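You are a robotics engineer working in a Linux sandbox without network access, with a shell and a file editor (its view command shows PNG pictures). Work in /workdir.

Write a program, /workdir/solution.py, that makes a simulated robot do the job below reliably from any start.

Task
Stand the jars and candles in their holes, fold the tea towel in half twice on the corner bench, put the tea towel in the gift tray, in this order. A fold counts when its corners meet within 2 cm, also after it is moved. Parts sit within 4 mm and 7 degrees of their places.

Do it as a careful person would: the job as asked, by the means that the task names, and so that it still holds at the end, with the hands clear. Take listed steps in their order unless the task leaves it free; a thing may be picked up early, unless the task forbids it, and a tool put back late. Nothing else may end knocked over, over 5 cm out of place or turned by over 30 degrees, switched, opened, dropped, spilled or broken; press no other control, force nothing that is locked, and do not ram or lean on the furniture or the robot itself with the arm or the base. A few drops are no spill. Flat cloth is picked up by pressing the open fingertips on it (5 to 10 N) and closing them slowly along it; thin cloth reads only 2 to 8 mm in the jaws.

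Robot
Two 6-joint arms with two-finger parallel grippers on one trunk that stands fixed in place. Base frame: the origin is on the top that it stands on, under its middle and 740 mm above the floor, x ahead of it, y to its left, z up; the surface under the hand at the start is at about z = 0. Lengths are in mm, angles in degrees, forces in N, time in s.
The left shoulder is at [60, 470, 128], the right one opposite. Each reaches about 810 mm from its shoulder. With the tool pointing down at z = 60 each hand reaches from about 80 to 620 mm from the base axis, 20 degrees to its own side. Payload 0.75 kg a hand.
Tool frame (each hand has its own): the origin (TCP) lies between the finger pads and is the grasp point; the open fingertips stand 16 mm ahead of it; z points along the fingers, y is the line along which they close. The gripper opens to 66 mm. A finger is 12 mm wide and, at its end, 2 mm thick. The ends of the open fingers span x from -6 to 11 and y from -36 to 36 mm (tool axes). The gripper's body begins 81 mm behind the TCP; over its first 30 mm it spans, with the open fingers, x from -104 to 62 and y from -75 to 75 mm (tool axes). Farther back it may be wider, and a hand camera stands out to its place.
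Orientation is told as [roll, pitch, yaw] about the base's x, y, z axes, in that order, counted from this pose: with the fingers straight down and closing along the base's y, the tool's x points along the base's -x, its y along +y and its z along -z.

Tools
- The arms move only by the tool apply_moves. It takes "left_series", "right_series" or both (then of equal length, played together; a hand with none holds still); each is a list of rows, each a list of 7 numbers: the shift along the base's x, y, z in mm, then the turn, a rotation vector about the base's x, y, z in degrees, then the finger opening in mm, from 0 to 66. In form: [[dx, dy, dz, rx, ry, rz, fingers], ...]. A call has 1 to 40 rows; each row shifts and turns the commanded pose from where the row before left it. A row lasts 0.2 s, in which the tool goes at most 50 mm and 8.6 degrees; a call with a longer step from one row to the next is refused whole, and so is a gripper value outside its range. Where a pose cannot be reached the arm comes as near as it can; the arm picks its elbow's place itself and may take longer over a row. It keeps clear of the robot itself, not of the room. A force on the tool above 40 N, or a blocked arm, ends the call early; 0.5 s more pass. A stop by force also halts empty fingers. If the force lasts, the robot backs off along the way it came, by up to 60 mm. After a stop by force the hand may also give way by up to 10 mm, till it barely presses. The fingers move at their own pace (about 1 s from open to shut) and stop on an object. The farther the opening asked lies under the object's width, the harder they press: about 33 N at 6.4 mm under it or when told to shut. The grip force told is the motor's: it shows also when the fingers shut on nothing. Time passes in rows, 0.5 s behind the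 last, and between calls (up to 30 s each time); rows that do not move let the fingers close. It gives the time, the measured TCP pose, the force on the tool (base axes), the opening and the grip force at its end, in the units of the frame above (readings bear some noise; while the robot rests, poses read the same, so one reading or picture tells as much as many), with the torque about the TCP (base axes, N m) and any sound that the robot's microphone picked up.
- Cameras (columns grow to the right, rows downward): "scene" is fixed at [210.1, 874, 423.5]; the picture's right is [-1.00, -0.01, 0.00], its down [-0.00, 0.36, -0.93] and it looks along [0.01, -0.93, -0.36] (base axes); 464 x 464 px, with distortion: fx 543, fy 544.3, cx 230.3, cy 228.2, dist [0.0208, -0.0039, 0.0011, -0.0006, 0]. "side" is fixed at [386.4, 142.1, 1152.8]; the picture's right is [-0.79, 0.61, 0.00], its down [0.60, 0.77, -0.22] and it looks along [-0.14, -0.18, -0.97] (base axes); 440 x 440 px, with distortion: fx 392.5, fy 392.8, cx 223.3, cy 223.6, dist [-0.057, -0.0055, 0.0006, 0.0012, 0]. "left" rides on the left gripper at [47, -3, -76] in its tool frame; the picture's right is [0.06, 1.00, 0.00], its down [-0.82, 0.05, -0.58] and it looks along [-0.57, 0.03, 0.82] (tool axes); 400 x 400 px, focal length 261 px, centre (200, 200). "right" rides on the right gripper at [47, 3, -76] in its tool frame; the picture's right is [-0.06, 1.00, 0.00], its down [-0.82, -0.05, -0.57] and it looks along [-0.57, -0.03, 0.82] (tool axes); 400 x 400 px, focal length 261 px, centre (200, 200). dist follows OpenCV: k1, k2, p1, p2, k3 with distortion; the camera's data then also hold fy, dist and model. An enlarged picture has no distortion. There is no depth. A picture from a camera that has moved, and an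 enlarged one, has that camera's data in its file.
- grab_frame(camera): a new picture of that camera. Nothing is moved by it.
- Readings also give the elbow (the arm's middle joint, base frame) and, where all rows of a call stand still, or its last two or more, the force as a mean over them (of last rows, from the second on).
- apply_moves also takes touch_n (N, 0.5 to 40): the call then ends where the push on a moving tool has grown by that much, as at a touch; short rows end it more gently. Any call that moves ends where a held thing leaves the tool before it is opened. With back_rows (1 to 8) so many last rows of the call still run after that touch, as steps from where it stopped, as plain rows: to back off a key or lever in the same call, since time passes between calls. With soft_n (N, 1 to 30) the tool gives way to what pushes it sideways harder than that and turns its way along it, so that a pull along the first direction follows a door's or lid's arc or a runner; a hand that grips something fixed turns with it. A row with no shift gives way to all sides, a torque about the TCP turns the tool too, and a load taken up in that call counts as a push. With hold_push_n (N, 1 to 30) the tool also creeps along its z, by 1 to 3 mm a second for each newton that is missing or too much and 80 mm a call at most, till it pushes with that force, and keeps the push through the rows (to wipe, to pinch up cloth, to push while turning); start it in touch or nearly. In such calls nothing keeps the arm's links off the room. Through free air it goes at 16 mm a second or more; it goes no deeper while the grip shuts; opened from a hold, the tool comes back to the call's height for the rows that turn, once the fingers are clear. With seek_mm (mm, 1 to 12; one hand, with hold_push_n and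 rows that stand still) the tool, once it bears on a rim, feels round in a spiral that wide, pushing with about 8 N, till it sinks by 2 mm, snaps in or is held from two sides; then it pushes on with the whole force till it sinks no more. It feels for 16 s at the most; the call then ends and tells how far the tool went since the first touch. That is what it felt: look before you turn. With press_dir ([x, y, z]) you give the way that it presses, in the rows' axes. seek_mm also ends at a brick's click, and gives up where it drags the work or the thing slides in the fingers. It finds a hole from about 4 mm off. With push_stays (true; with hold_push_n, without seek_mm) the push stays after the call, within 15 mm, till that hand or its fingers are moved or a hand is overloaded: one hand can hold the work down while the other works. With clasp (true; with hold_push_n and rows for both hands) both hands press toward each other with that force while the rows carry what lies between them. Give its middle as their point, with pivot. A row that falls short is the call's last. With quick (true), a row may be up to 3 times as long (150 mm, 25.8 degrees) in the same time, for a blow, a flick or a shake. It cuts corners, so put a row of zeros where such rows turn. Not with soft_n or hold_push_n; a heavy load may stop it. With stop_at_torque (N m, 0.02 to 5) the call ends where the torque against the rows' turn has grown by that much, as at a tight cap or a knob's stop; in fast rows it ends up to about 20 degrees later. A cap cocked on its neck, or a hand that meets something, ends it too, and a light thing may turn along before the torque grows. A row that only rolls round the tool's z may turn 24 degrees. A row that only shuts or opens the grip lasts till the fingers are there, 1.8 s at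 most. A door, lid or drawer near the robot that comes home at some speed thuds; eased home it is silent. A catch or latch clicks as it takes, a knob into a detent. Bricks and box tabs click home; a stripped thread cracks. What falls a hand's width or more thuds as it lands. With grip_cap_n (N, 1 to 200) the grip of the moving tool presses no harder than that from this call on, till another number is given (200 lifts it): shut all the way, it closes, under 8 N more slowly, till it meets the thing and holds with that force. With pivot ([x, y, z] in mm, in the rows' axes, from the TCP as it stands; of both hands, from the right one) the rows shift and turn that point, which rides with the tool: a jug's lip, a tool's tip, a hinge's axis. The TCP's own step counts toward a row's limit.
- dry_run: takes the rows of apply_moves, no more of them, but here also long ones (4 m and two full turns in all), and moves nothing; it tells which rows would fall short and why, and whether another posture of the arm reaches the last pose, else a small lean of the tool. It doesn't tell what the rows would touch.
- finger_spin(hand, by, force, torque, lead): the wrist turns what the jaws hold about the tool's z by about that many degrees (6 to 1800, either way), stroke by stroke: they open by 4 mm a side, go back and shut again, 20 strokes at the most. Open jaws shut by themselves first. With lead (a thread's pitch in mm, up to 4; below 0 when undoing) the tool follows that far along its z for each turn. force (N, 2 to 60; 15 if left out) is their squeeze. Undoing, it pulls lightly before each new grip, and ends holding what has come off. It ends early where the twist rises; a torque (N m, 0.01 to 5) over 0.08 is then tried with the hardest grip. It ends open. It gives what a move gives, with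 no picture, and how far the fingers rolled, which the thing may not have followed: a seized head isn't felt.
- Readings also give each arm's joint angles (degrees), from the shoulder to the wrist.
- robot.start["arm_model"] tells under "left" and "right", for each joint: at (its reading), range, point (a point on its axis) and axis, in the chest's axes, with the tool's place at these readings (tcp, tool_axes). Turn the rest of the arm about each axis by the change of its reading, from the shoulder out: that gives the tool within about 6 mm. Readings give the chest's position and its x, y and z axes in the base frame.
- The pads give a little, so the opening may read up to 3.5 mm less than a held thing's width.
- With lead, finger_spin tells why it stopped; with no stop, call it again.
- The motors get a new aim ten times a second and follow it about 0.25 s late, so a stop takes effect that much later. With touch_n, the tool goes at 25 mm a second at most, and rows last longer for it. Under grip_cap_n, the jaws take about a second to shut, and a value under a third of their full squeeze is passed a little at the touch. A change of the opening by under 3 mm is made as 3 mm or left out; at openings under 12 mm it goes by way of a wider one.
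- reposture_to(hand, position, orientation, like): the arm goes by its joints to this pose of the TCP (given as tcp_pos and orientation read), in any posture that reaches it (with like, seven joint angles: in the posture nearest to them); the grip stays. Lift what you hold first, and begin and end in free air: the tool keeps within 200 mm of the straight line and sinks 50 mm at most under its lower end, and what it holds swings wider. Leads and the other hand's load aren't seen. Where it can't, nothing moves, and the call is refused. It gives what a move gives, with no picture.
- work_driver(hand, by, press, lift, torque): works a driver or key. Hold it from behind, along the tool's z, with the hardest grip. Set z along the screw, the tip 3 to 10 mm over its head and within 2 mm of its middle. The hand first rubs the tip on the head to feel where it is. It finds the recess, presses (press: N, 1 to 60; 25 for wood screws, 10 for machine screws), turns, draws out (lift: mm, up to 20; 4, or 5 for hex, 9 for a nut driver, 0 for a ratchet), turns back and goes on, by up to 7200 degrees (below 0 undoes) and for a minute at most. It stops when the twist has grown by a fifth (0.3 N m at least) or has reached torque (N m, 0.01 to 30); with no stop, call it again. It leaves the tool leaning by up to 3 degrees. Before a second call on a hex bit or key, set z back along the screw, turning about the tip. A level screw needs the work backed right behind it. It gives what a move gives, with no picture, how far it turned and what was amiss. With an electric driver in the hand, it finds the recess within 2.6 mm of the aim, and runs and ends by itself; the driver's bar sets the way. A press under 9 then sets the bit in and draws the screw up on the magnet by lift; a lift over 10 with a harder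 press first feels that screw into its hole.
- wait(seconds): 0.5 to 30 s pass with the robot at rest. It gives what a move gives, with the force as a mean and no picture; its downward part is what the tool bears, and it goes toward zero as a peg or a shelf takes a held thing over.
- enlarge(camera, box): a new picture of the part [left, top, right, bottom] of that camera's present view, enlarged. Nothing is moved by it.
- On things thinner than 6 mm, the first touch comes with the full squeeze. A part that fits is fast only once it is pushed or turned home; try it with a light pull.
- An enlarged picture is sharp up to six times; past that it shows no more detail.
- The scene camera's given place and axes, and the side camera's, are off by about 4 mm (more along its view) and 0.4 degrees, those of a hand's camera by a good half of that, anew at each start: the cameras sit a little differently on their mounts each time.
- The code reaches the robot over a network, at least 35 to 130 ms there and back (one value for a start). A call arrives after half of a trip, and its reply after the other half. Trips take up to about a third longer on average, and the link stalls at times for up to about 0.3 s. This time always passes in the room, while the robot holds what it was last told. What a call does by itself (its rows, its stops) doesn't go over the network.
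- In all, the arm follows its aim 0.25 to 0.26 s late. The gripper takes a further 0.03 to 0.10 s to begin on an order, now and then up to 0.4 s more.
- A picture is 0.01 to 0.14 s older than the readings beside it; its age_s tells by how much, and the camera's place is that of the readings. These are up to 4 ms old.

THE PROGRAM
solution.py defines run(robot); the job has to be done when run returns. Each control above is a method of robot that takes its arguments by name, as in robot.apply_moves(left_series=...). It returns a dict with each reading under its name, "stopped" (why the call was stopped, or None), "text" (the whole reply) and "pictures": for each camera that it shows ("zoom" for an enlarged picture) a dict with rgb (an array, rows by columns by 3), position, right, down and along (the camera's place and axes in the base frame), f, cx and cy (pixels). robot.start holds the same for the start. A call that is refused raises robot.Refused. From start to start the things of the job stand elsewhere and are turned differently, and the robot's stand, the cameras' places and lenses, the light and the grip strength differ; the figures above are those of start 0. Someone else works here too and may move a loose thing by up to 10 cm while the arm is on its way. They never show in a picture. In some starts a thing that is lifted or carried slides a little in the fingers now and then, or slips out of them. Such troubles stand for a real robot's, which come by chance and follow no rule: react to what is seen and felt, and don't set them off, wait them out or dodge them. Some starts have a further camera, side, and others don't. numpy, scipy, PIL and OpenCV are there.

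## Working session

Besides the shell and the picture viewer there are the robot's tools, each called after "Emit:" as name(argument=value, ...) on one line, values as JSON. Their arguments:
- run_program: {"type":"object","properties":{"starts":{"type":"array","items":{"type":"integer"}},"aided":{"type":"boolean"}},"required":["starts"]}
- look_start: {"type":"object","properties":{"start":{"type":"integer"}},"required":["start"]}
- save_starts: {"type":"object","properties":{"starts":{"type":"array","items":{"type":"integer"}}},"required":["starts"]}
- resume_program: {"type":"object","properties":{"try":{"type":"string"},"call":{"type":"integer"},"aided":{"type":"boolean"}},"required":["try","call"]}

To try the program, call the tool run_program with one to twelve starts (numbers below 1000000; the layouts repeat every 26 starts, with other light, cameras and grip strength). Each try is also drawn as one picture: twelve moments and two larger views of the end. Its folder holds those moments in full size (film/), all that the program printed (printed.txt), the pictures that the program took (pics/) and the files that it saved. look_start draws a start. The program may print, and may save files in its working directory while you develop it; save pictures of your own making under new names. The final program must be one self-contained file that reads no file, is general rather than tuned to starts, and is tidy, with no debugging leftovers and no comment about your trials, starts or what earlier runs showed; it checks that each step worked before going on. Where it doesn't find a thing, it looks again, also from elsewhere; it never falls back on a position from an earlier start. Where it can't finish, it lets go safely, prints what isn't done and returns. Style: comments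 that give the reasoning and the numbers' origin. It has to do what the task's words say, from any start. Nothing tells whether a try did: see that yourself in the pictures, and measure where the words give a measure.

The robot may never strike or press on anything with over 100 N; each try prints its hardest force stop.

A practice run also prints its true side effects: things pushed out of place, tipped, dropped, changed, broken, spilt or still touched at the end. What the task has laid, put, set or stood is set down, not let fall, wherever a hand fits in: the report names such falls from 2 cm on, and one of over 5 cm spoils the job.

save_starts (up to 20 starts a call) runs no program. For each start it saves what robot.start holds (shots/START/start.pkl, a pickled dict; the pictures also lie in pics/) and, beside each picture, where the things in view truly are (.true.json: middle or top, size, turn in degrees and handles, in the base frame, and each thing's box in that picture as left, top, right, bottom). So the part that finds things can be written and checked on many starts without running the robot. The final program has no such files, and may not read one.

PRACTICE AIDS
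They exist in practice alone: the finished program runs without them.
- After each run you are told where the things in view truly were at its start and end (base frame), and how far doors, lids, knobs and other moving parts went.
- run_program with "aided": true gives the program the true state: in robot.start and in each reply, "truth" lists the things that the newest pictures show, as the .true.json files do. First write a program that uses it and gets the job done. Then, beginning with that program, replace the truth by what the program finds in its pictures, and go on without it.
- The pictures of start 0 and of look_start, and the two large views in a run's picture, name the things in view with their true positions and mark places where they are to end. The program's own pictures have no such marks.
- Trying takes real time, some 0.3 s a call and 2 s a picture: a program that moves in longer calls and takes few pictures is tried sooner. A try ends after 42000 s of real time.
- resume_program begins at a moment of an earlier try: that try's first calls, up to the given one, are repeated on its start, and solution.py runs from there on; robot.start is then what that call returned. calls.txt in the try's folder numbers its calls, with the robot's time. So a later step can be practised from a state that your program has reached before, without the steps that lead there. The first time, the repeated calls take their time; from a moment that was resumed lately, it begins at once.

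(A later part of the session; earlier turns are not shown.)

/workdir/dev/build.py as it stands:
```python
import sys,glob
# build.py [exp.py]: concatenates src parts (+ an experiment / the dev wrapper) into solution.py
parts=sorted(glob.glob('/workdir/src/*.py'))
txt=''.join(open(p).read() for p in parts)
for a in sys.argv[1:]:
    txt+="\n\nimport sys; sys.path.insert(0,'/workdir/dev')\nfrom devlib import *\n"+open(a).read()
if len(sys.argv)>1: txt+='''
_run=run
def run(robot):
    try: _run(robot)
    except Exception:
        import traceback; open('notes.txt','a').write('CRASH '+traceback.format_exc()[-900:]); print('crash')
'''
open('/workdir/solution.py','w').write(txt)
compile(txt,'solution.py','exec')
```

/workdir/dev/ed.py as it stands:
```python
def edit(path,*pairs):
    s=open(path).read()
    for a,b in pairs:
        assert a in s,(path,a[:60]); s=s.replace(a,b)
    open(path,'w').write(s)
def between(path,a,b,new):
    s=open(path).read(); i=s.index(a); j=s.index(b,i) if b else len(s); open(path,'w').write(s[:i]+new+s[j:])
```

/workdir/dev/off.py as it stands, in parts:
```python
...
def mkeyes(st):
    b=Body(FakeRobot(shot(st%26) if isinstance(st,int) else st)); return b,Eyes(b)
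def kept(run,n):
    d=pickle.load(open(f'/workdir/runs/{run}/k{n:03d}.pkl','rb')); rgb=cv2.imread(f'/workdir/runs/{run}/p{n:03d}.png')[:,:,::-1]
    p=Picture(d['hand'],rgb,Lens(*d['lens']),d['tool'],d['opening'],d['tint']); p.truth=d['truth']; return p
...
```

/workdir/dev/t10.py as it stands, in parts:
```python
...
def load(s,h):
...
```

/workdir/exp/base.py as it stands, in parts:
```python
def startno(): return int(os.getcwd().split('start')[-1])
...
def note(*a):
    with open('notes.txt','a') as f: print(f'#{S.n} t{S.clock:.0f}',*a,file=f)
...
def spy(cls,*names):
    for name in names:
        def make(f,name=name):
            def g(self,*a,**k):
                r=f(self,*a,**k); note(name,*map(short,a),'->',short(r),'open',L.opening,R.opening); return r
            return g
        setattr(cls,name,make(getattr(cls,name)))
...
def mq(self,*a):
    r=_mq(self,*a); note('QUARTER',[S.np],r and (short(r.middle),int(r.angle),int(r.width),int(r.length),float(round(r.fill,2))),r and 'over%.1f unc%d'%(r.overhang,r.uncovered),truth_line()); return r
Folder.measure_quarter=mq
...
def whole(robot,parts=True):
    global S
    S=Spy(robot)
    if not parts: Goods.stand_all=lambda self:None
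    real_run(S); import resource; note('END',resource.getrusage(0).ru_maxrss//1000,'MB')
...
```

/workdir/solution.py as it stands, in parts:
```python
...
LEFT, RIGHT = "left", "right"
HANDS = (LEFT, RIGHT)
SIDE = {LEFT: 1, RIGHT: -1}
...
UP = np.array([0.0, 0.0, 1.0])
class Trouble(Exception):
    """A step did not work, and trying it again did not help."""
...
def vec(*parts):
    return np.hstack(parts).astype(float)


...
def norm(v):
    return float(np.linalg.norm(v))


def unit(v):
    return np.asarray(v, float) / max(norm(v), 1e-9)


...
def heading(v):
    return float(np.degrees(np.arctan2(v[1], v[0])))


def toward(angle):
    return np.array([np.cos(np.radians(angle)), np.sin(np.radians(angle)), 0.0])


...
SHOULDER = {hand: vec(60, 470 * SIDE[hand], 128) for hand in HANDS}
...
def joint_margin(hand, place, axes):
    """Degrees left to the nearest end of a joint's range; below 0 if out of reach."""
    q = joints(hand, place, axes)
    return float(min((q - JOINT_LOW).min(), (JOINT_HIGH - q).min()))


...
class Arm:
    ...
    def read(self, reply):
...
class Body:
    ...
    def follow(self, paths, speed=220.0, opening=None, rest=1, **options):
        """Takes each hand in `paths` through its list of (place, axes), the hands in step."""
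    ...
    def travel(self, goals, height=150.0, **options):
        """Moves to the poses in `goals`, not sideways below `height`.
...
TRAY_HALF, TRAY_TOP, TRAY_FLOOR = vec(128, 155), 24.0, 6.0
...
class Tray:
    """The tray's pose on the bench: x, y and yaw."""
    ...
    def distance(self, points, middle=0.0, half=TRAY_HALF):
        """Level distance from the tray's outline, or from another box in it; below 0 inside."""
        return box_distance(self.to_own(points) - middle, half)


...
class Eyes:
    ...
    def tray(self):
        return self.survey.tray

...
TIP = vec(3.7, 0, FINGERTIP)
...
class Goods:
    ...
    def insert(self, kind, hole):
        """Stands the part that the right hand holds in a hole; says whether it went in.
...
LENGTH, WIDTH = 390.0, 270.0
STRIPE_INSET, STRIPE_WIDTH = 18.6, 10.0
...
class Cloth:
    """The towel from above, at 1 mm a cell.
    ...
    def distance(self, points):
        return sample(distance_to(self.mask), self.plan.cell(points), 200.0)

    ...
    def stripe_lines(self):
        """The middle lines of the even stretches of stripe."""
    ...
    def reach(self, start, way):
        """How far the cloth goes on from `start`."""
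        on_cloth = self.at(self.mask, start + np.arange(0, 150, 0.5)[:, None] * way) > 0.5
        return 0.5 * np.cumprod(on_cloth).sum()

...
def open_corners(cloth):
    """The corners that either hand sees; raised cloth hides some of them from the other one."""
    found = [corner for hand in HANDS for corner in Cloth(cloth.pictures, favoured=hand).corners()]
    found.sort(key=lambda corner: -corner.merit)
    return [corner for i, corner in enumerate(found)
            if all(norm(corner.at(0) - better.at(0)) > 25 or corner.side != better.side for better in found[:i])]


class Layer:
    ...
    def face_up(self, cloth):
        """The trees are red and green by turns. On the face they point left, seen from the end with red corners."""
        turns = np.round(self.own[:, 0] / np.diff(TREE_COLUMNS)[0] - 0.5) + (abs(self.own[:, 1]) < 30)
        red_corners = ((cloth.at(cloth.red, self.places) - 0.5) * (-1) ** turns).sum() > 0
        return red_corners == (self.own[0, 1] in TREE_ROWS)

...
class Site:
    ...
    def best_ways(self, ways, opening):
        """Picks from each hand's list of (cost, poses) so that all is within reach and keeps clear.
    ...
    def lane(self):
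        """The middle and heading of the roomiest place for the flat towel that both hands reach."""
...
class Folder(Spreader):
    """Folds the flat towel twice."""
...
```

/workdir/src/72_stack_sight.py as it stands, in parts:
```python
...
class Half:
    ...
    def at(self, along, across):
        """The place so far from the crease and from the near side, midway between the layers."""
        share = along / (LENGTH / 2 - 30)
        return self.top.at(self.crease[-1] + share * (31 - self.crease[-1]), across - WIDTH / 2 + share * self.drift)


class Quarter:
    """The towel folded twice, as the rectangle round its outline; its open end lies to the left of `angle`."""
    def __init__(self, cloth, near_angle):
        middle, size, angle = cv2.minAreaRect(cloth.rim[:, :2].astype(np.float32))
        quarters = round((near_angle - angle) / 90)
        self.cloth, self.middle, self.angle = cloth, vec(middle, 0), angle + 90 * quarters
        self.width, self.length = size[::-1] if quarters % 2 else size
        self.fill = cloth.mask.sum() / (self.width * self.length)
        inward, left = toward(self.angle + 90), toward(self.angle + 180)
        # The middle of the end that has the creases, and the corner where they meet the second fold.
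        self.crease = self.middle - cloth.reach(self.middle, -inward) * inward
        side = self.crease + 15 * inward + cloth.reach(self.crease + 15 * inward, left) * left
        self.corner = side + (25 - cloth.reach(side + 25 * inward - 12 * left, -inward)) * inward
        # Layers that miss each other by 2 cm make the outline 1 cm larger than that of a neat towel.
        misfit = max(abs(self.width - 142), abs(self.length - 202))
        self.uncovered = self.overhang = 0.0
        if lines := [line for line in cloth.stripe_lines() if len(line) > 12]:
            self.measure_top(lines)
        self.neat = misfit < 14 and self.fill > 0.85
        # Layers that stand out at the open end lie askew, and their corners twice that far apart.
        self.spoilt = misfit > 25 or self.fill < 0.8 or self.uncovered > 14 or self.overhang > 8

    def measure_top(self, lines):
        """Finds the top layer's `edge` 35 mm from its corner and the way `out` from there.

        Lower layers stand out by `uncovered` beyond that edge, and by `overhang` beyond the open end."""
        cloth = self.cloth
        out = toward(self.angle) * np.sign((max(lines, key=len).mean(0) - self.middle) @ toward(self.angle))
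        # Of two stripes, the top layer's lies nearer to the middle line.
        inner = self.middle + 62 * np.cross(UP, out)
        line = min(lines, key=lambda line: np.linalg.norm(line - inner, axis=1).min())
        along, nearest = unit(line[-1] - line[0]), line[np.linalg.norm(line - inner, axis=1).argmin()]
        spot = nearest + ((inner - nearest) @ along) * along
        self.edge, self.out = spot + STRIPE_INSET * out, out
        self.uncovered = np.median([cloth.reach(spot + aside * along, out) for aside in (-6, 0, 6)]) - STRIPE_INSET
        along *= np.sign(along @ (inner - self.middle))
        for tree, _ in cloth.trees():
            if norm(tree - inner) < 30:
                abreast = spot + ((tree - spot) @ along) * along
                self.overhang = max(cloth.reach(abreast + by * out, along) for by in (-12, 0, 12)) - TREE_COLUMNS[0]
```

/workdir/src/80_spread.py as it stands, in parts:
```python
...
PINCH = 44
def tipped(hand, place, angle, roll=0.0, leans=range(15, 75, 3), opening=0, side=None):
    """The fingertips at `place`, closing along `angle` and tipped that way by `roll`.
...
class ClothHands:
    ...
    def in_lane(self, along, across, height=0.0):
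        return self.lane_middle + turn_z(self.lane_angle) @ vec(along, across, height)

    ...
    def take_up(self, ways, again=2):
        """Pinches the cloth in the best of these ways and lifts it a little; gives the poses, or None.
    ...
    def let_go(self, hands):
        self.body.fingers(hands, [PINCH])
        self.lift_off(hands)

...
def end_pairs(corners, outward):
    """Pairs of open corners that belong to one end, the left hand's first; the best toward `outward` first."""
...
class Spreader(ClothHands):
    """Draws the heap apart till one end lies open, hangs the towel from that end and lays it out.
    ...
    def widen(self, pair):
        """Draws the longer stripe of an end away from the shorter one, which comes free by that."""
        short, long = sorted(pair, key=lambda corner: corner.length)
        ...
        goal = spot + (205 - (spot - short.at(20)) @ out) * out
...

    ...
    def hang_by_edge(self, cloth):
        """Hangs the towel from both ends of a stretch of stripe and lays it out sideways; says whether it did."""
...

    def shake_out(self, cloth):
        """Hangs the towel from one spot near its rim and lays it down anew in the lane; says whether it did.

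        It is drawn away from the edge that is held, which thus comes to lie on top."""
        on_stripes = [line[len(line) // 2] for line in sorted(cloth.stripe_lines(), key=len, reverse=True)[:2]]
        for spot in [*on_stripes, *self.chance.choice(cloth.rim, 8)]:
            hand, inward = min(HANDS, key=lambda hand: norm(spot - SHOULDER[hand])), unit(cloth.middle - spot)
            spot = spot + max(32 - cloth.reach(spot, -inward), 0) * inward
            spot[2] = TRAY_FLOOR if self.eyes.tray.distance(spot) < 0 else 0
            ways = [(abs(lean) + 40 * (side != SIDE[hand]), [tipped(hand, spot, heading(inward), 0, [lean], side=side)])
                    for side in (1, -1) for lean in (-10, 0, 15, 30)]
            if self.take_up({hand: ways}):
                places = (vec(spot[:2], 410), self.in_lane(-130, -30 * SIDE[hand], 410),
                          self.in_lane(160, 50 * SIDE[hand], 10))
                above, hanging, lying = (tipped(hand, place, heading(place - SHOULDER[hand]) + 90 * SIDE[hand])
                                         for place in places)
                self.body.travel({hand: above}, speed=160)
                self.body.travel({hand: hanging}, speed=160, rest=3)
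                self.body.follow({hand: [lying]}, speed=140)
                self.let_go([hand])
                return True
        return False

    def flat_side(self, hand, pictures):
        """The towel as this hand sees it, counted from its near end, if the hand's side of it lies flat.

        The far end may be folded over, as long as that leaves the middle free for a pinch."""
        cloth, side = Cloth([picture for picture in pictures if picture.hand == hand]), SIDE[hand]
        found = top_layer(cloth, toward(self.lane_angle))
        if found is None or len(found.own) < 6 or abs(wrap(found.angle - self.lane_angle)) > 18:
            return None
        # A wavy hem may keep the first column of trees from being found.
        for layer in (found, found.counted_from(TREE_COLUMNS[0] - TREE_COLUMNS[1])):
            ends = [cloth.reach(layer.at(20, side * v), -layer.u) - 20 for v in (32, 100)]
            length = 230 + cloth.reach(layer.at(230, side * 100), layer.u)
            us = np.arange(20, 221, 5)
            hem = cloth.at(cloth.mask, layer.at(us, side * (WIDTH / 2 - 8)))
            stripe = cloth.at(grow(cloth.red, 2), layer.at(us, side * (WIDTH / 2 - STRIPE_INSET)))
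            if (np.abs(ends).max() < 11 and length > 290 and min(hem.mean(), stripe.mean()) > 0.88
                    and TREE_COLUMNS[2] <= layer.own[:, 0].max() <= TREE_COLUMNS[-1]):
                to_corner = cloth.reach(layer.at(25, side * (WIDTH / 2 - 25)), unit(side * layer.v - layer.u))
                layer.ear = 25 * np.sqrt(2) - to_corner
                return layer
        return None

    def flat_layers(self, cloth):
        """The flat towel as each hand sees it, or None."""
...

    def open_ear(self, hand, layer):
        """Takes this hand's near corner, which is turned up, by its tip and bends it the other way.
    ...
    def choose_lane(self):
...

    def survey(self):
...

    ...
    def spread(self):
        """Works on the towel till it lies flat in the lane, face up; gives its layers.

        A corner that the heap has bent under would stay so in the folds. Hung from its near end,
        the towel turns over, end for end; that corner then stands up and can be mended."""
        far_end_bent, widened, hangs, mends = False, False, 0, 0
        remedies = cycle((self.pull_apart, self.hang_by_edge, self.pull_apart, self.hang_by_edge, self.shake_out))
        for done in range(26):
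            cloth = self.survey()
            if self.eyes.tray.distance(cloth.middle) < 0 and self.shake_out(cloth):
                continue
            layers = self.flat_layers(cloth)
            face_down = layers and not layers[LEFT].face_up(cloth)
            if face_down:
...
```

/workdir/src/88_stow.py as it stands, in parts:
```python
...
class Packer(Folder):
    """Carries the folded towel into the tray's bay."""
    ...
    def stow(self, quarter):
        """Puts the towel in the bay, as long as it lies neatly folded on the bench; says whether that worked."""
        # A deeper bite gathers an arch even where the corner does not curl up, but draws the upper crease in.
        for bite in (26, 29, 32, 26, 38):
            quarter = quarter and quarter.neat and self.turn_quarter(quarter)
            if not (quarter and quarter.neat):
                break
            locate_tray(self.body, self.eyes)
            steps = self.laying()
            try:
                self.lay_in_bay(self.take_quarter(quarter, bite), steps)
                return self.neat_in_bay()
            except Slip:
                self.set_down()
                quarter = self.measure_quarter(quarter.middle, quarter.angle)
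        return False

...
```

```bash
cd /workdir && cat > /tmp/e.py <<'EOF'
import sys; sys.path.insert(0,'/workdir/dev')
from ed import *
p='/workdir/src/80_spread.py'
between(p,'    def shake_out(self, cloth):','    def flat_side(','''    def lay_anew(self, spot, ahead, hang):
        """Lifts the towel by that spot, from which so much of it hangs, and lays it down along the lane.

        The direction `ahead` comes to point the way it is drawn. Says whether the hand got hold of it."""
        hand = min(HANDS, key=lambda hand: norm(spot - SHOULDER[hand]))
        spot = vec(spot[:2], TRAY_FLOOR if self.eyes.tray.distance(spot) < 0 else 0)
        ways = [(abs(lean) + 40 * (side != SIDE[hand]), [tipped(hand, spot, heading(ahead), 0, [lean], side=side)])
                for side in (1, -1) for lean in (-10, 0, 15, 30)]
        if not self.take_up({hand: ways}):
            return False
        above, hanging, lying = (tipped(hand, place, heading(place - SHOULDER[hand]) + 90 * SIDE[hand]) for place in (
            vec(spot[:2], 410), self.in_lane(-130, -30 * SIDE[hand], hang),
            self.in_lane(min(hang - 110, 160), 50 * SIDE[hand], 10)))
        self.body.travel({hand: above}, speed=160)
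        self.body.travel({hand: hanging}, height=300, speed=160, rest=3)
        self.body.follow({hand: [lying]}, speed=140)
        self.let_go([hand])
        return True

    def shake_out(self, cloth):
        """Lays the towel down anew from a spot near its rim, which comes to lie on top; says whether it did."""
        on_stripes = [line[len(line) // 2] for line in sorted(cloth.stripe_lines(), key=len, reverse=True)[:2]]
        for spot in [*on_stripes, *self.chance.choice(cloth.rim, 8)]:
            inward = unit(cloth.middle - spot)
            if self.lay_anew(spot + max(32 - cloth.reach(spot, -inward), 0) * inward, inward, 410):
                return True
        return False

    def take_out(self, cloth):
        """Lifts the towel out of the tray; says whether it did.

        Held by the corner at which its layers are one, a folded towel stays flat and its stripe open."""
        for line in sorted(cloth.stripe_lines(), key=len)[-1:]:
            across = np.cross(UP, line[-1] - line[0])
            corner = Quarter(cloth, heading(across * (across @ (line[0] - cloth.middle)))).corner
            outward = unit(corner - cloth.middle)
            if self.lay_anew(corner - 48 * outward, outward, 230):
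                return True
        return self.shake_out(cloth)

''')
between(p,'        far_end_bent, widened, hangs, mends = ',None,'''        far_end_bent, widened, hangs, edge_hangs, flats, mends = False, False, 0, 0, 0, 0
        remedies = cycle((self.pull_apart, self.pull_apart, self.shake_out))
        for _ in range(45):
            cloth = self.survey()
            if self.eyes.tray.distance(cloth.middle) < 0 and self.take_out(cloth):
                continue
            layers = self.flat_layers(cloth)
            face_down = layers and not layers[LEFT].face_up(cloth)
            if face_down:
                hand = max(HANDS, key=lambda hand: layers[hand].ear)
                mends += 1
                if layers[hand].ear > 3.5 * mends and mends < 4 and self.open_ear(hand, layers[hand]):
                    continue
            elif layers:
                flats += 1
                if flats > 3 or not far_end_bent and all(layer.ear < 18 for layer in layers.values()):
                    return layers
            # The end by which the towel has hung lies at the far side, folded over.
            corners, outward = open_corners(cloth), toward(0) * (-0.3 if self.has_hung else 0.05)
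            hangs = 0 if layers else hangs
            pairs = end_pairs(corners, outward) if cloth.span > 290 and hangs < 3 else []
            narrow = pairs and norm(pairs[0][0].at(40) - pairs[0][1].at(40)) < 150
            if widened := narrow and not widened and self.widen(pairs[0]):
                continue
            if hung := next(filter(self.hang_out, pairs[:2]), None):
                far_end_bent, hangs, mends = not face_down and not all(corner.square for corner in hung), hangs + 1, 0
            elif edge_hangs < 2 and self.hang_by_edge(cloth):
                hangs, edge_hangs = 0, edge_hangs + 1
            elif next(remedies)(cloth):
                hangs = edge_hangs = 0
        raise Trouble("the tea towel cannot be spread out")
''')
p='/workdir/src/72_stack_sight.py'
edit(p,("""        self.uncovered = self.overhang = 0.0
""","""        self.top_width, self.uncovered, self.overhang = WIDTH / 2, 0.0, 0.0
"""),
("""        # Layers that stand out at the open end lie askew, and their corners twice that far apart.
        self.spoilt = misfit > 25 or self.fill < 0.8 or self.uncovered > 14 or self.overhang > 8
""","""        # The corners lie twice as far apart as layers stand out at the open end, or as the top one is too wide.
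        self.askew = self.overhang > 8 or self.top_width > 141
        self.spoilt = self.askew or misfit > 25 or self.fill < 0.8 or self.uncovered > 14 or self.top_width < 125
"""),
("""        \"\"\"Finds the top layer's `edge` 35 mm from its corner and the way `out` from there.
""","""        \"\"\"Finds the top layer's `edge` 35 mm from its corner, its width there and the way `out`.
"""),
("""        along *= np.sign(along @ (inner - self.middle))
""","""        along *= np.sign(along @ (inner - self.middle))
        self.top_width = np.median([cloth.reach(spot + aside * along, -out) for aside in (5, 12, 19)]) + STRIPE_INSET
"""))
p='/workdir/src/88_stow.py'
edit(p,("""            if not (quarter and quarter.neat):
                break""","""            if not (quarter and quarter.neat) or quarter.askew:
                break"""))
EOF
python3 /tmp/e.py && python3 dev/build.py && python3 dev/lint.py; awk 'length>120' solution.py
python3 - <<'EOF'
import pickle,numpy as np
R=pickle.load(open('/tmp/R145.pkl','rb'))
for b in (0,1): print(sorted(round(r[3]) for r in R if r[2]==b and r[-1]<17))
EOF
cat > exp/n2.py <<'EOF'
class Enough(BaseException): pass
_sv=Spreader.survey
_t0=[1e9]
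def sv(self):
    if S.clock>_t0[0]+260: raise Enough
    return _sv(self)
Spreader.survey=sv
_nb=Packer.neat_in_bay
def nb(self):
    note('INBAY',_nb(self)); _t0[0]=S.clock; return False
Packer.neat_in_bay=nb
_tq=Packer.turn_quarter
def tq(self,q):
    q=_tq(self,q)
    if q and (startno()==127 or q.askew): q.askew=True; _t0[0]=S.clock
    return q
Packer.turn_quarter=tq
_us=Folder.unshear
def us(self,l):
    if _t0[0]<1e9: raise Enough
    return _us(self,l)
Folder.unshear=us
spy(ClothHands,'take_up'); spy(Spreader,'take_out')
def run(robot):
    try: whole(robot,False)
    except Enough: note('ABORT')
EOF
sed -i "s/r and 'over%.1f unc%d'%(r.overhang,r.uncovered)/r and 'top%d over%.1f unc%d'%(r.top_width,r.overhang,r.uncovered)/" exp/base.py
cat > dev/t146.py <<'EOF'
# dry check of take_out and L on saved views
import sys,re,os; sys.path.insert(0,'/workdir/dev')
from off import *
b,e=mkeyes(0); t=Packer(b,e)
def tu(ways,again=2):
    p,s=t.site.best_ways(ways,PINCH); print('   take_up',{h:((q[0][0]+q[0][1]@TIP).round(),[c for c,w in ways[h] if w is q]) for h,q in p.items()},round(s,1)); return s<=4
t.take_up=tu; t.let_go=lambda *a:None; t.lay_out=lambda *a:print('   lay',a[1:])
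b.travel=lambda g,**k:print('   travel',[(p[0].round(),int(joint_margin(h,*p)),int(joint_margin(h,vec(p[0][:2],max(p[0][2],k.get('height',0))),p[1]))) for h,p in g.items()]); b.follow=lambda g,**k:b.travel({h:p[-1] for h,p in g.items()})
for s in (111,119,125,126):
    r=f'165_start{s}'; L=open(f'/workdir/runs/{r}/notes.txt').read().split('\n'); e.survey.tray=Tray(pickle.load(open(f'/workdir/runs/{r}/cal.pkl','rb'))[3])
    t.site.from_board=pickle.load(open(f'/workdir/runs/{r}/site.pkl','rb')); t.choose_lane()
    i=[k for k,l in enumerate(L) if 'INBAY' in l][0]; l=[x for x in L[i:] if 'LOOK' in x][0]
    c=Cloth([kept(r,int(x)) for x in re.search(r'LOOK \[(.*?)\]',l).group(1).split(',')]); print(r,c.middle,l[-100:]); t.take_out(c)
    l=[x for x in L[:i] if 'QUARTER' in x and ', -' in x.split('top')[0].split('over')[0]][-1]; c=Cloth([kept(r,int(re.search(r'\[(\d+)\]',l).group(1)))],6.); print('  L',[len(x)*5 for x in c.stripe_lines()],t.hang_by_edge(c))
EOF
python3 dev/t146.py
```

```text
unused ['__init__']
unused local in_hand {'self'}
unused local shifts_seen {'self'}
[128, 128, 128, 129, 129, 129, 129, 129, 129, 130, 130, 130, 131, 131, 132, 132, 132, 132, 132, 132, 132, 132, 132, 133, 133, 133, 133, 133, 133, 134, 134, 134, 134, 134, 134, 134, 134, 134, 135, 135, 135, 136, 136, 136, 136, 136, 136, 136, 136, 136, 137, 137, 137, 137, 137, 137, 138, 138, 138, 138, 138, 138, 138, 138, 138, 138, 138, 138, 138, 138, 138, 139, 139, 140]
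[127, 128, 128, 128, 128, 128, 129, 129, 129, 129, 129, 129, 129, 130, 130, 130, 130, 131, 131, 131, 131, 131, 131, 131, 131, 131, 131, 131, 131, 132, 132, 132, 132, 132, 132, 132, 133, 133, 133, 133, 133, 133, 133, 134, 137, 137]
165_start111 [ 354.72 -382.23    0.  ] 21, 122, 123, 124] (283,-469,7) (289,-473,10) (277,-459,14) (288,-469,10) gaps [7, 15, 5, 18, 13, 4]
   take_up {'right': (array([ 396., -323.,    6.]), [0])} 0
   travel [(array([ 395., -324.,  426.]), 5, 5)]
   travel [(array([190.,  49., 246.]), 28, -7)]
   travel [(array([440., -30.,  26.]), 25, 25)]
   take_up {'left': (array([490.,   9.,   0.]), [42]), 'right': (array([335.,  -1.,   0.]), [21])} 0.2
   lay (280, -130, 140)
  L [200] True
165_start119 [ 329.52 -442.06    0.  ]  128, 129, 130] (335,-497,7) (262,-504,11) (250,-504,11) (263,-519,16) gaps [73, 20, 75, 12, 85, 15]
   take_up {'right': (array([ 387., -398.,    6.]), [0])} 0
   travel [(array([ 386., -398.,  426.]), 7, 7)]
   travel [(array([190.,  29., 246.]), 36, 18)]
   travel [(array([440., -50.,  26.]), 28, 28)]
   take_up {'left': (array([522., -21.,   0.]), [36]), 'right': (array([376., -55.,   0.]), [30])} 0.3
   lay (280, -130, 140)
  L [195] True
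165_start125 [ 428.4  -331.64    0.  ] 12, 113, 114, 115] (392,-437,7) (392,-439,11) (388,-439,13) (402,-441,12) gaps [4, 14, 11, 4, 7, 10]
   take_up {'right': (array([ 449., -261.,    6.]), [0])} 0
   travel [(array([ 446., -262.,  426.]), 9, 9)]
   travel [(array([190.,  41., 246.]), 32, 8)]
   travel [(array([440., -38.,  26.]), 26, 26)]
   take_up {'left': (array([510.,  -1.,   0.]), [42]), 'right': (array([355., -16.,   0.]), [21])} 0
   lay (280, -130, 140)
  L [200] True
165_start126 [ 345.84 -279.81    0.  ]  140, 141, 142, 143] (410,-372,7) (412,-369,11) (401,-372,11) (408,-365,12) gaps [5, 9, 8, 11, 9, 5]
   take_up {'right': (array([ 302., -222.,    6.]), [10])} 2.4
   travel [(array([ 301., -222.,  426.]), 7, 7)]
   travel [(array([190.,  41., 246.]), 32, 8)]
   travel [(array([440., -38.,  26.]), 26, 26)]
   take_up {'left': (array([510., -16.,   0.]), [42]), 'right': (array([356., -31.,   0.]), [21])} 0
   lay (280, -130, 140)
  L [200] True
```

```bash
cd /workdir && sed -i 's/self.body.travel({hand: hanging}, height=300, speed=160, rest=3)/self.body.travel({hand: hanging}, speed=160, rest=3)/' src/80_spread.py && python3 dev/build.py exp/base.py exp/n2.py
```

```text
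(no output)
```

Emit:
run_program(starts=[119,125,130,127], aided=true)

```text
start 119: the program ran to its end; ended at 980 s after 439 calls; force stops 0; side effects: none; picture: runs/166_start119/film.png
truly, at the start (base frame, mm): gift tray middle [385.0, -462.0, 12.0], turned -112.0 degrees; jam jar middle [306.0, 294.0, 33.0], turned -90.0 degrees; jam jar middle [388.0, 305.0, 33.0], turned 83.0 degrees; jam jar middle [420.0, 224.0, 33.0], turned 87.0 degrees; beeswax candle middle [482.0, 265.0, 41.0], turned -106.0 degrees; beeswax candle middle [368.0, 247.0, 41.0], turned 40.0 degrees; beeswax candle middle [466.0, 350.0, 35.0], turned -143.0 degrees; tea towel middle [417.0, -98.0, 22.0], its own corners [[440.0, 14.0, 2.0], [373.0, -111.0, 1.0], [432.0, -214.0, 1.0], [514.0, -32.0, 1.0]], 22% lying open; corner bench top [350.0, -72.0, 0.0], turned -90.0 degrees; gift tray top [332.0, -441.0, 6.0], turned -112.0 degrees; plywood goods board middle [380.0, 262.0, 5.0], turned -90.0 degrees
truly, at the end (base frame, mm): gift tray middle [410.0, -369.0, 12.0], turned -113.0 degrees; jam jar middle [306.0, 294.0, 33.0], turned -90.0 degrees; jam jar middle [388.0, 305.0, 33.0], turned 83.0 degrees; jam jar middle [420.0, 224.0, 33.0], turned 87.0 degrees; beeswax candle middle [482.0, 265.0, 41.0], turned -106.0 degrees; beeswax candle middle [368.0, 247.0, 41.0], turned 40.0 degrees; beeswax candle middle [466.0, 350.0, 35.0], turned -143.0 degrees; tea towel middle [389.0, 26.0, 14.0], its own corners [[382.0, -85.0, 17.0], [384.0, 4.0, 24.0], [304.0, 22.0, 1.0], [356.0, -4.0, 1.0]], 28% lying open; corner bench top [350.0, -72.0, 0.0], turned -90.0 degrees; gift tray top [358.0, -347.0, 6.0], turned -113.0 degrees; plywood goods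 board middle [380.0, 262.0, 5.0], turned -90.0 degrees; green t-shirt middle [428.0, 460.0, 35.0], its own corners (two of the hem, then the upper outer ends) [[331.0, 439.0, 2.0], [421.0, 425.0, 1.0], [500.0, 389.0, 1.0], [394.0, 558.0, 1.0]], the middle of its top edge [526.0, 499.0, 8.0], 22% lying open

start 125: the program ran to its end; ended at 599 s after 285 calls; force stops 0; side effects: none; picture: runs/166_start125/film.png
truly, at the start (base frame, mm): gift tray middle [326.0, -363.0, 12.0], turned 108.0 degrees; jam jar middle [289.0, 301.0, 33.0], turned 97.0 degrees; jam jar middle [381.0, 309.0, 33.0], turned -88.0 degrees; jam jar middle [440.0, 326.0, 33.0], turned -110.0 degrees; beeswax candle middle [320.0, 254.0, 41.0], turned -118.0 degrees; beeswax candle middle [384.0, 241.0, 41.0], turned -88.0 degrees; beeswax candle middle [434.0, 222.0, 41.0], turned -12.0 degrees; tea towel middle [475.0, -61.0, 21.0], its own corners [[501.0, 56.0, 2.0], [413.0, -67.0, 1.0], [435.0, -168.0, 1.0], [551.0, -5.0, 1.0]], 24% lying open; corner bench top [350.0, -72.0, 0.0], turned -90.0 degrees; gift tray top [380.0, -346.0, 6.0], turned 108.0 degrees; plywood goods board middle [383.0, 277.0, 5.0], turned -88.0 degrees; green t-shirt middle [428.0, 460.0, 35.0], its own corners (two of the hem, then the upper outer ends) [[331.0, 439.0, 2.0], [421.0, 425.0, 1.0], [500.0, 389.0, 1.0], [394.0, 558.0, 1.0]], the middle of its top edge [526.0, 499.0, 8.0], 22% lying open
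truly, at the end (base frame, mm): gift tray middle [368.0, -355.0, 12.0], turned 107.0 degrees; jam jar middle [289.0, 301.0, 33.0], turned 97.0 degrees; jam jar middle [381.0, 309.0, 33.0], turned -88.0 degrees; jam jar middle [440.0, 326.0, 33.0], turned -110.0 degrees; beeswax candle middle [320.0, 254.0, 41.0], turned -118.0 degrees; beeswax candle middle [384.0, 241.0, 41.0], turned -88.0 degrees; beeswax candle middle [434.0, 222.0, 41.0], turned -12.0 degrees; tea towel middle [391.0, 17.0, 3.0], its own corners [[209.0, -117.0, 5.0], [463.0, -122.0, 3.0], [445.0, 150.0, 6.0], [219.0, 157.0, 1.0]], 79% lying open; corner bench top [350.0, -72.0, 0.0], turned -90.0 degrees; gift tray top [422.0, -337.0, 6.0], turned 107.0 degrees; plywood goods board middle [383.0, 277.0, 5.0], turned -88.0 degrees; green t-shirt middle [428.0, 460.0, 35.0], its own corners (two of the hem, then the upper outer ends) [[331.0, 439.0, 2.0], [421.0, 425.0, 1.0], [500.0, 389.0, 1.0], [394.0, 558.0, 1.0]], the middle of its top edge [526.0, 499.0, 8.0], 22% lying open

start 130: the program ran to its end; ended at 1490 s after 699 calls; force stops 0; side effects: none; picture: runs/166_start130/film.png
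truly, at the start (base frame, mm): gift tray middle [329.0, -428.0, 12.0], turned -6.0 degrees; jam jar middle [237.0, 359.0, 33.0], turned 2.0 degrees; jam jar middle [353.0, 343.0, 33.0], turned -19.0 degrees; jam jar middle [413.0, 343.0, 33.0], turned -90.0 degrees; beeswax candle middle [256.0, 276.0, 41.0], turned -90.0 degrees; beeswax candle middle [314.0, 279.0, 41.0], turned 149.0 degrees; beeswax candle middle [393.0, 272.0, 41.0], turned -135.0 degrees; tea towel middle [373.0, 5.0, 21.0], its own corners [[387.0, 121.0, 2.0], [318.0, -9.0, 1.0], [394.0, -110.0, 1.0], [404.0, 79.0, 1.0]], 24% lying open; corner bench top [300.0, -22.0, 0.0], turned -90.0 degrees; gift tray top [323.0, -484.0, 6.0], turned -6.0 degrees; plywood goods board middle [330.0, 312.0, 5.0], turned -90.0 degrees
truly, at the end (base frame, mm): gift tray middle [349.0, -387.0, 12.0], turned -6.0 degrees; jam jar middle [237.0, 359.0, 33.0], turned 2.0 degrees; jam jar middle [353.0, 343.0, 33.0], turned -19.0 degrees; jam jar middle [413.0, 343.0, 33.0], turned -90.0 degrees; beeswax candle middle [256.0, 276.0, 41.0], turned -90.0 degrees; beeswax candle middle [314.0, 279.0, 41.0], turned 149.0 degrees; beeswax candle middle [393.0, 272.0, 41.0], turned -135.0 degrees; tea towel middle [407.0, 33.0, 6.0], its own corners [[493.0, -113.0, 3.0], [235.0, -82.0, 1.0], [261.0, 190.0, 6.0], [480.0, 151.0, 26.0]], 66% lying open; corner bench top [300.0, -22.0, 0.0], turned -90.0 degrees; gift tray top [344.0, -444.0, 6.0], turned -6.0 degrees; plywood goods board middle [330.0, 312.0, 5.0], turned -90.0 degrees; green t-shirt middle [378.0, 510.0, 35.0], its own corners (two of the hem, then the upper outer ends) [[281.0, 489.0, 2.0], [371.0, 475.0, 1.0], [450.0, 439.0, 1.0], [344.0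, 608.0, 1.0]], the middle of its top edge [476.0, 549.0, 8.0], 22% lying open

start 127: the program ran to its end; ended at 615 s after 266 calls; force stops 0; side effects: none; picture: runs/166_start127/film.png
truly, at the start (base frame, mm): gift tray middle [331.0, -347.0, 12.0], turned 115.0 degrees; jam jar middle [310.0, 311.0, 33.0], turned -95.0 degrees; jam jar middle [383.0, 305.0, 33.0], turned -95.0 degrees; jam jar middle [457.0, 299.0, 33.0], turned -95.0 degrees; beeswax candle middle [414.0, 224.0, 41.0], turned 171.0 degrees; beeswax candle middle [323.0, 251.0, 41.0], turned 5.0 degrees; beeswax candle middle [509.0, 352.0, 35.0], turned -148.0 degrees; tea towel middle [448.0, -4.0, 21.0], its own corners [[470.0, 111.0, 2.0], [389.0, -17.0, 2.0], [438.0, -114.0, 1.0], [508.0, 51.0, 1.0]], 21% lying open; corner bench top [350.0, -72.0, 0.0], turned -90.0 degrees; gift tray top [383.0, -323.0, 6.0], turned 115.0 degrees; plywood goods board middle [380.0, 273.0, 5.0], turned -95.0 degrees; green t-shirt middle [429.0, 460.0, 35.0], its own corners (two of the hem, then the upper outer ends) [[331.0, 438.0, 2.0], [421.0, 425.0, 1.0], [500.0, 389.0, 1.0], [394.0, 558.0, 1.0]], the middle of its top edge [526.0, 499.0, 8.0], 22% lying open
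truly, at the end (base frame, mm): gift tray middle [375.0, -365.0, 12.0], turned 114.0 degrees; jam jar middle [310.0, 311.0, 33.0], turned -95.0 degrees; jam jar middle [383.0, 305.0, 33.0], turned -95.0 degrees; jam jar middle [457.0, 299.0, 33.0], turned -95.0 degrees; beeswax candle middle [414.0, 224.0, 41.0], turned 171.0 degrees; beeswax candle middle [323.0, 251.0, 41.0], turned 5.0 degrees; beeswax candle middle [509.0, 352.0, 35.0], turned -148.0 degrees; tea towel middle [463.0, 5.0, 11.0], its own corners [[381.0, 86.0, 1.0], [473.0, 86.0, 24.0], [390.0, -102.0, 18.0], [514.0, -118.0, 1.0]], 34% lying open; corner bench top [350.0, -72.0, 0.0], turned -90.0 degrees; gift tray top [428.0, -342.0, 6.0], turned 114.0 degrees; plywood goods board middle [380.0, 273.0, 5.0], turned -95.0 degrees; green t-shirt middle [429.0, 460.0, 35.0], its own corners (two of the hem, then the upper outer ends) [[331.0, 438.0, 2.0], [421.0, 425.0, 1.0], [500.0, 389.0, 1.0], [394.0, 558.0, 1.0]], the middle of its top edge [526.0, 499.0, 8.0], 22% lying open
```

```bash
cd /workdir; python3 dev/brief.py 166; for s in 119 125 127 130; do grep -E "INBAY|take_out" runs/166_start$s/notes.txt | cut -c1-100; done
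```

```text
119: |#41 EDGE- pull hang F#75(2.6,2.8) hang Fv#90(-1.1,-2.1) open Fv#101(-1.2,-2.1) hang F#116(1.6,2.3) str21 F#128(-5.3,-4.5) H#143(17,27|m20) hang hang STOP#183 stopped in row 8 (left hand): the held thing left STOP#199 stopped in row 4 (left hand): the held thing left hang- hang F#216(0.7,0.6) str14 F#228(-1.0,-1.3) H#243(6,3|m7) H#251(6,2|m8) Q#283(12|143x204 u5) Q#291(13|139x202 u2) take_quarter Q#323(37|140x204 u9) REACH#330 right row 26: joint 5 at its end (1 is at the sho EDGE- pull EDGE- pull EDGE- shak EDGE- pull STOP#405 stopped in row 7 (left hand): the held thing left EDGE EDGE- pull EDGE- shak
125: |#38 EDGE- pull hang F#69(3.7,3.8) str32 F#81(-3.3,-2.9) H#96(6,3|m5) H#104(6,4|m6) Q#136(6|143x202 u4) Q#144(5|141x202 u3) SLIP#169 ['fold_and_stow', 'stow', 'take_quarter'] 3.2 30. set_down Q#173(6|141x200 u4) take_quarter Q#207(18|142x210 u9) EDGE hang Fv#264(1.2,0.3) open- hang F#285(1.0,1.9)
127: |#45 EDGE- pull hang F#76(1.5,2.2) str21 F#89(-2.6,-1.8) H#104(5,3|m7) H#112(5,3|m6) Q#145(18|142x205 u10) Q#153(13|140x206 u10) EDGE EDGE- pull EDGE hang hang hang EDGE- pull STOP#260 stopped in row 5 (right hand): the held thing lef hang
130: |#38 EDGE- pull STOP#60 stopped in row 4 (right hand): the held thing lef hang- REACH#68 left  row 2: joint 2 at its end (1 is at the shou EDGE hang hang Fv#110(-2.2,-2.1) hang F#125(1.0,0.8) str16 F#138(-5.0,-5.0) H#153(3,9|m13) H#161(3,10|m11) Q#194(16|145x203 u1) Q#202(13|143x206 u0) SLIP#229 ['fold_and_stow', 'stow', 'take_quarter'] 2.4 30. set_down Q#233(13|140x203 u0) Q#241(12|141x206 u0) SLIP#266 ['fold_and_stow', 'stow', 'take_quarter'] 1.8 30. set_down Q#270(12|140x206 u0) SLIP#295 ['fold_and_stow', 'stow', 'take_quarter'] 2.7 30. set_down Q#299(12|142x203 u0) set_down Q#329(12|152x201 u0) set_down Q#358(11|149x197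 u0) EDGE- pull EDGE- pull EDGE hang hang Fv#432(-0.7,-0.7) hang F#461(0.0,0.2) str11 F#474(-4.2,-4.0) H#489(9,7|m14) H#497(10,7|m14) Q#529(8|143x201 u2) Q#537(9|142x205 u2) take_quarter Q#569(29|145x210 u18) STOP#577 stopped in row 2 (right hand): the held thing lef draw_top_over Q#579(18|142x202 u11) STOP#586 stopped in row 4 (right hand): the held thing lef draw_top_over Q#589(15|141x199 u2) REACH#596 right row 26: joint 5 at its end (1 is at the sho EDGE hang F#653(0.7,0.6) hang Fv#668(0.7,0.6) hang- hang
#323 t707 INBAY False
#345 t755 take_out Cloth -> True open 65.4 44.1
#207 t418 INBAY True
#229 t470 take_out Cloth -> True open 65.5 43.7
#589 t1216 INBAY True
#611 t1266 take_out Cloth -> True open 66.0 43.8
```

```bash
cd /workdir && python3 dev/t141.py 166; python3 dev/t133.py 6 166/119:325 166/125:208 166/127:154 166/130:590; cp viz/a.png viz/b.png; grep QUARTER runs/166_start119/notes.txt | cut -c1-200; sed -n '/^#202/,/^#358/p' runs/166_start130/notes.txt | cut -c1-200
```

```text
166/119  26 L  3.0/30.2 R  3.6/ 8.0  3.6 roll -29.3 -28.6 |   2,  1  -2,  8  -7,  9 g13 |  11, 29   6, 29  11, 20 g37 85
166/125  29 L  2.8/26.0 R  3.9/10.0  3.0 roll   0.3 -30.5 |   0,  1   0,  3  -1, -3 g 6 |   2,  0   2,  3  13,-11 g18 49
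166/130  26 L  3.3/32.8 R  3.9/ 5.9  3.6 roll   0.8   0.3 |  -3,  3  -2,  6   0,  1 g 9 |   5, -3   4, -2  16,-24 g29 118
#283 t624 QUARTER [81] ('(437,17,0)', 7, 143, 204, 0.95) top137 over5.0 unc5 (498,121,1) (497,126,3) (503,122,7) (503,116,8) gaps [5, 6, 9, 8, 7, 12]
#291 t649 QUARTER [82] ('(433,16,0)', -81, 139, 202, 0.94) top134 over-0.5 unc2 (542,-28,1) (544,-29,3) (541,-36,9) (537,-38,9) gaps [3, 4, 13, 9, 11, 12]
#323 t707 QUARTER [85] ('(370,-336,0)', 155, 140, 204, 0.93) top124 over0.0 unc9 (311,-400,11) (280,-398,28) (282,-393,33) (288,-401,35) gaps [35, 10, 33, 7, 37, 11]
#202 t447 QUARTER [57] ('(402,44,0)', -86, 143, 206, 0.92) top135 over-0.5 unc0 (505,-8,1) (503,-10,2) (502,-18,7) (499,-19,7) gaps [3, 3, 13, 9, 12, 11]
#229 t486 SLIP ['fold_and_stow', 'stow', 'take_quarter'] 2.4 30.6
#231 t489 set_down -> None open 43.8 44.4
#233 t494 QUARTER [60] ('(390,64,0)', -89, 140, 203, 0.94) top138 over2.5 unc0 (491,5,1) (490,3,2) (489,-4,7) (486,-6,7) gaps [2, 3, 13, 8, 11, 11]
#241 t513 QUARTER [61] ('(378,58,0)', -87, 141, 206, 0.93) top137 over2.0 unc0 (479,2,1) (478,0,2) (478,-6,7) (475,-8,7) gaps [2, 3, 12, 7, 10, 9]
#266 t551 SLIP ['fold_and_stow', 'stow', 'take_quarter'] 1.8 30.0
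#268 t554 set_down -> None open 44.1 44.1
#270 t559 QUARTER [64] ('(381,61,0)', -89, 140, 206, 0.93) top137 over2.5 unc0 (480,0,1) (478,-2,2) (479,-8,7) (476,-10,7) gaps [3, 3, 12, 7, 10, 9]
#295 t597 SLIP ['fold_and_stow', 'stow', 'take_quarter'] 2.7 30.0
#297 t600 set_down -> None open 43.8 44.1
#299 t604 QUARTER [67] ('(378,58,0)', -90, 142, 203, 0.94) top137 over2.5 unc0 (478,-1,1) (476,-3,2) (477,-10,7) (474,-11,7) gaps [3, 3, 12, 8, 10, 9]
#325 t644 SLIP ['fold_and_stow', 'stow', 'take_quarter'] 3.3 30.0
#327 t647 set_down -> None open 43.2 44.1
#329 t652 QUARTER [70] ('(376,57,0)', -90, 152, 201, 0.88) top137 over0.5 unc0 (477,3,1) (475,1,2) (476,-6,7) (473,-7,7) gaps [3, 3, 12, 8, 10, 9]
#354 t693 SLIP ['fold_and_stow', 'stow', 'take_quarter'] 3.9 29.7
#356 t695 set_down -> None open 43.8 43.8
#358 t700 QUARTER [73] ('(372,62,0)', -83, 149, 197, 0.84) top138 over1.5 unc0 (478,18,1) (476,16,2) (479,10,6) (476,8,7) gaps [3, 3, 11, 7, 9, 9]
```

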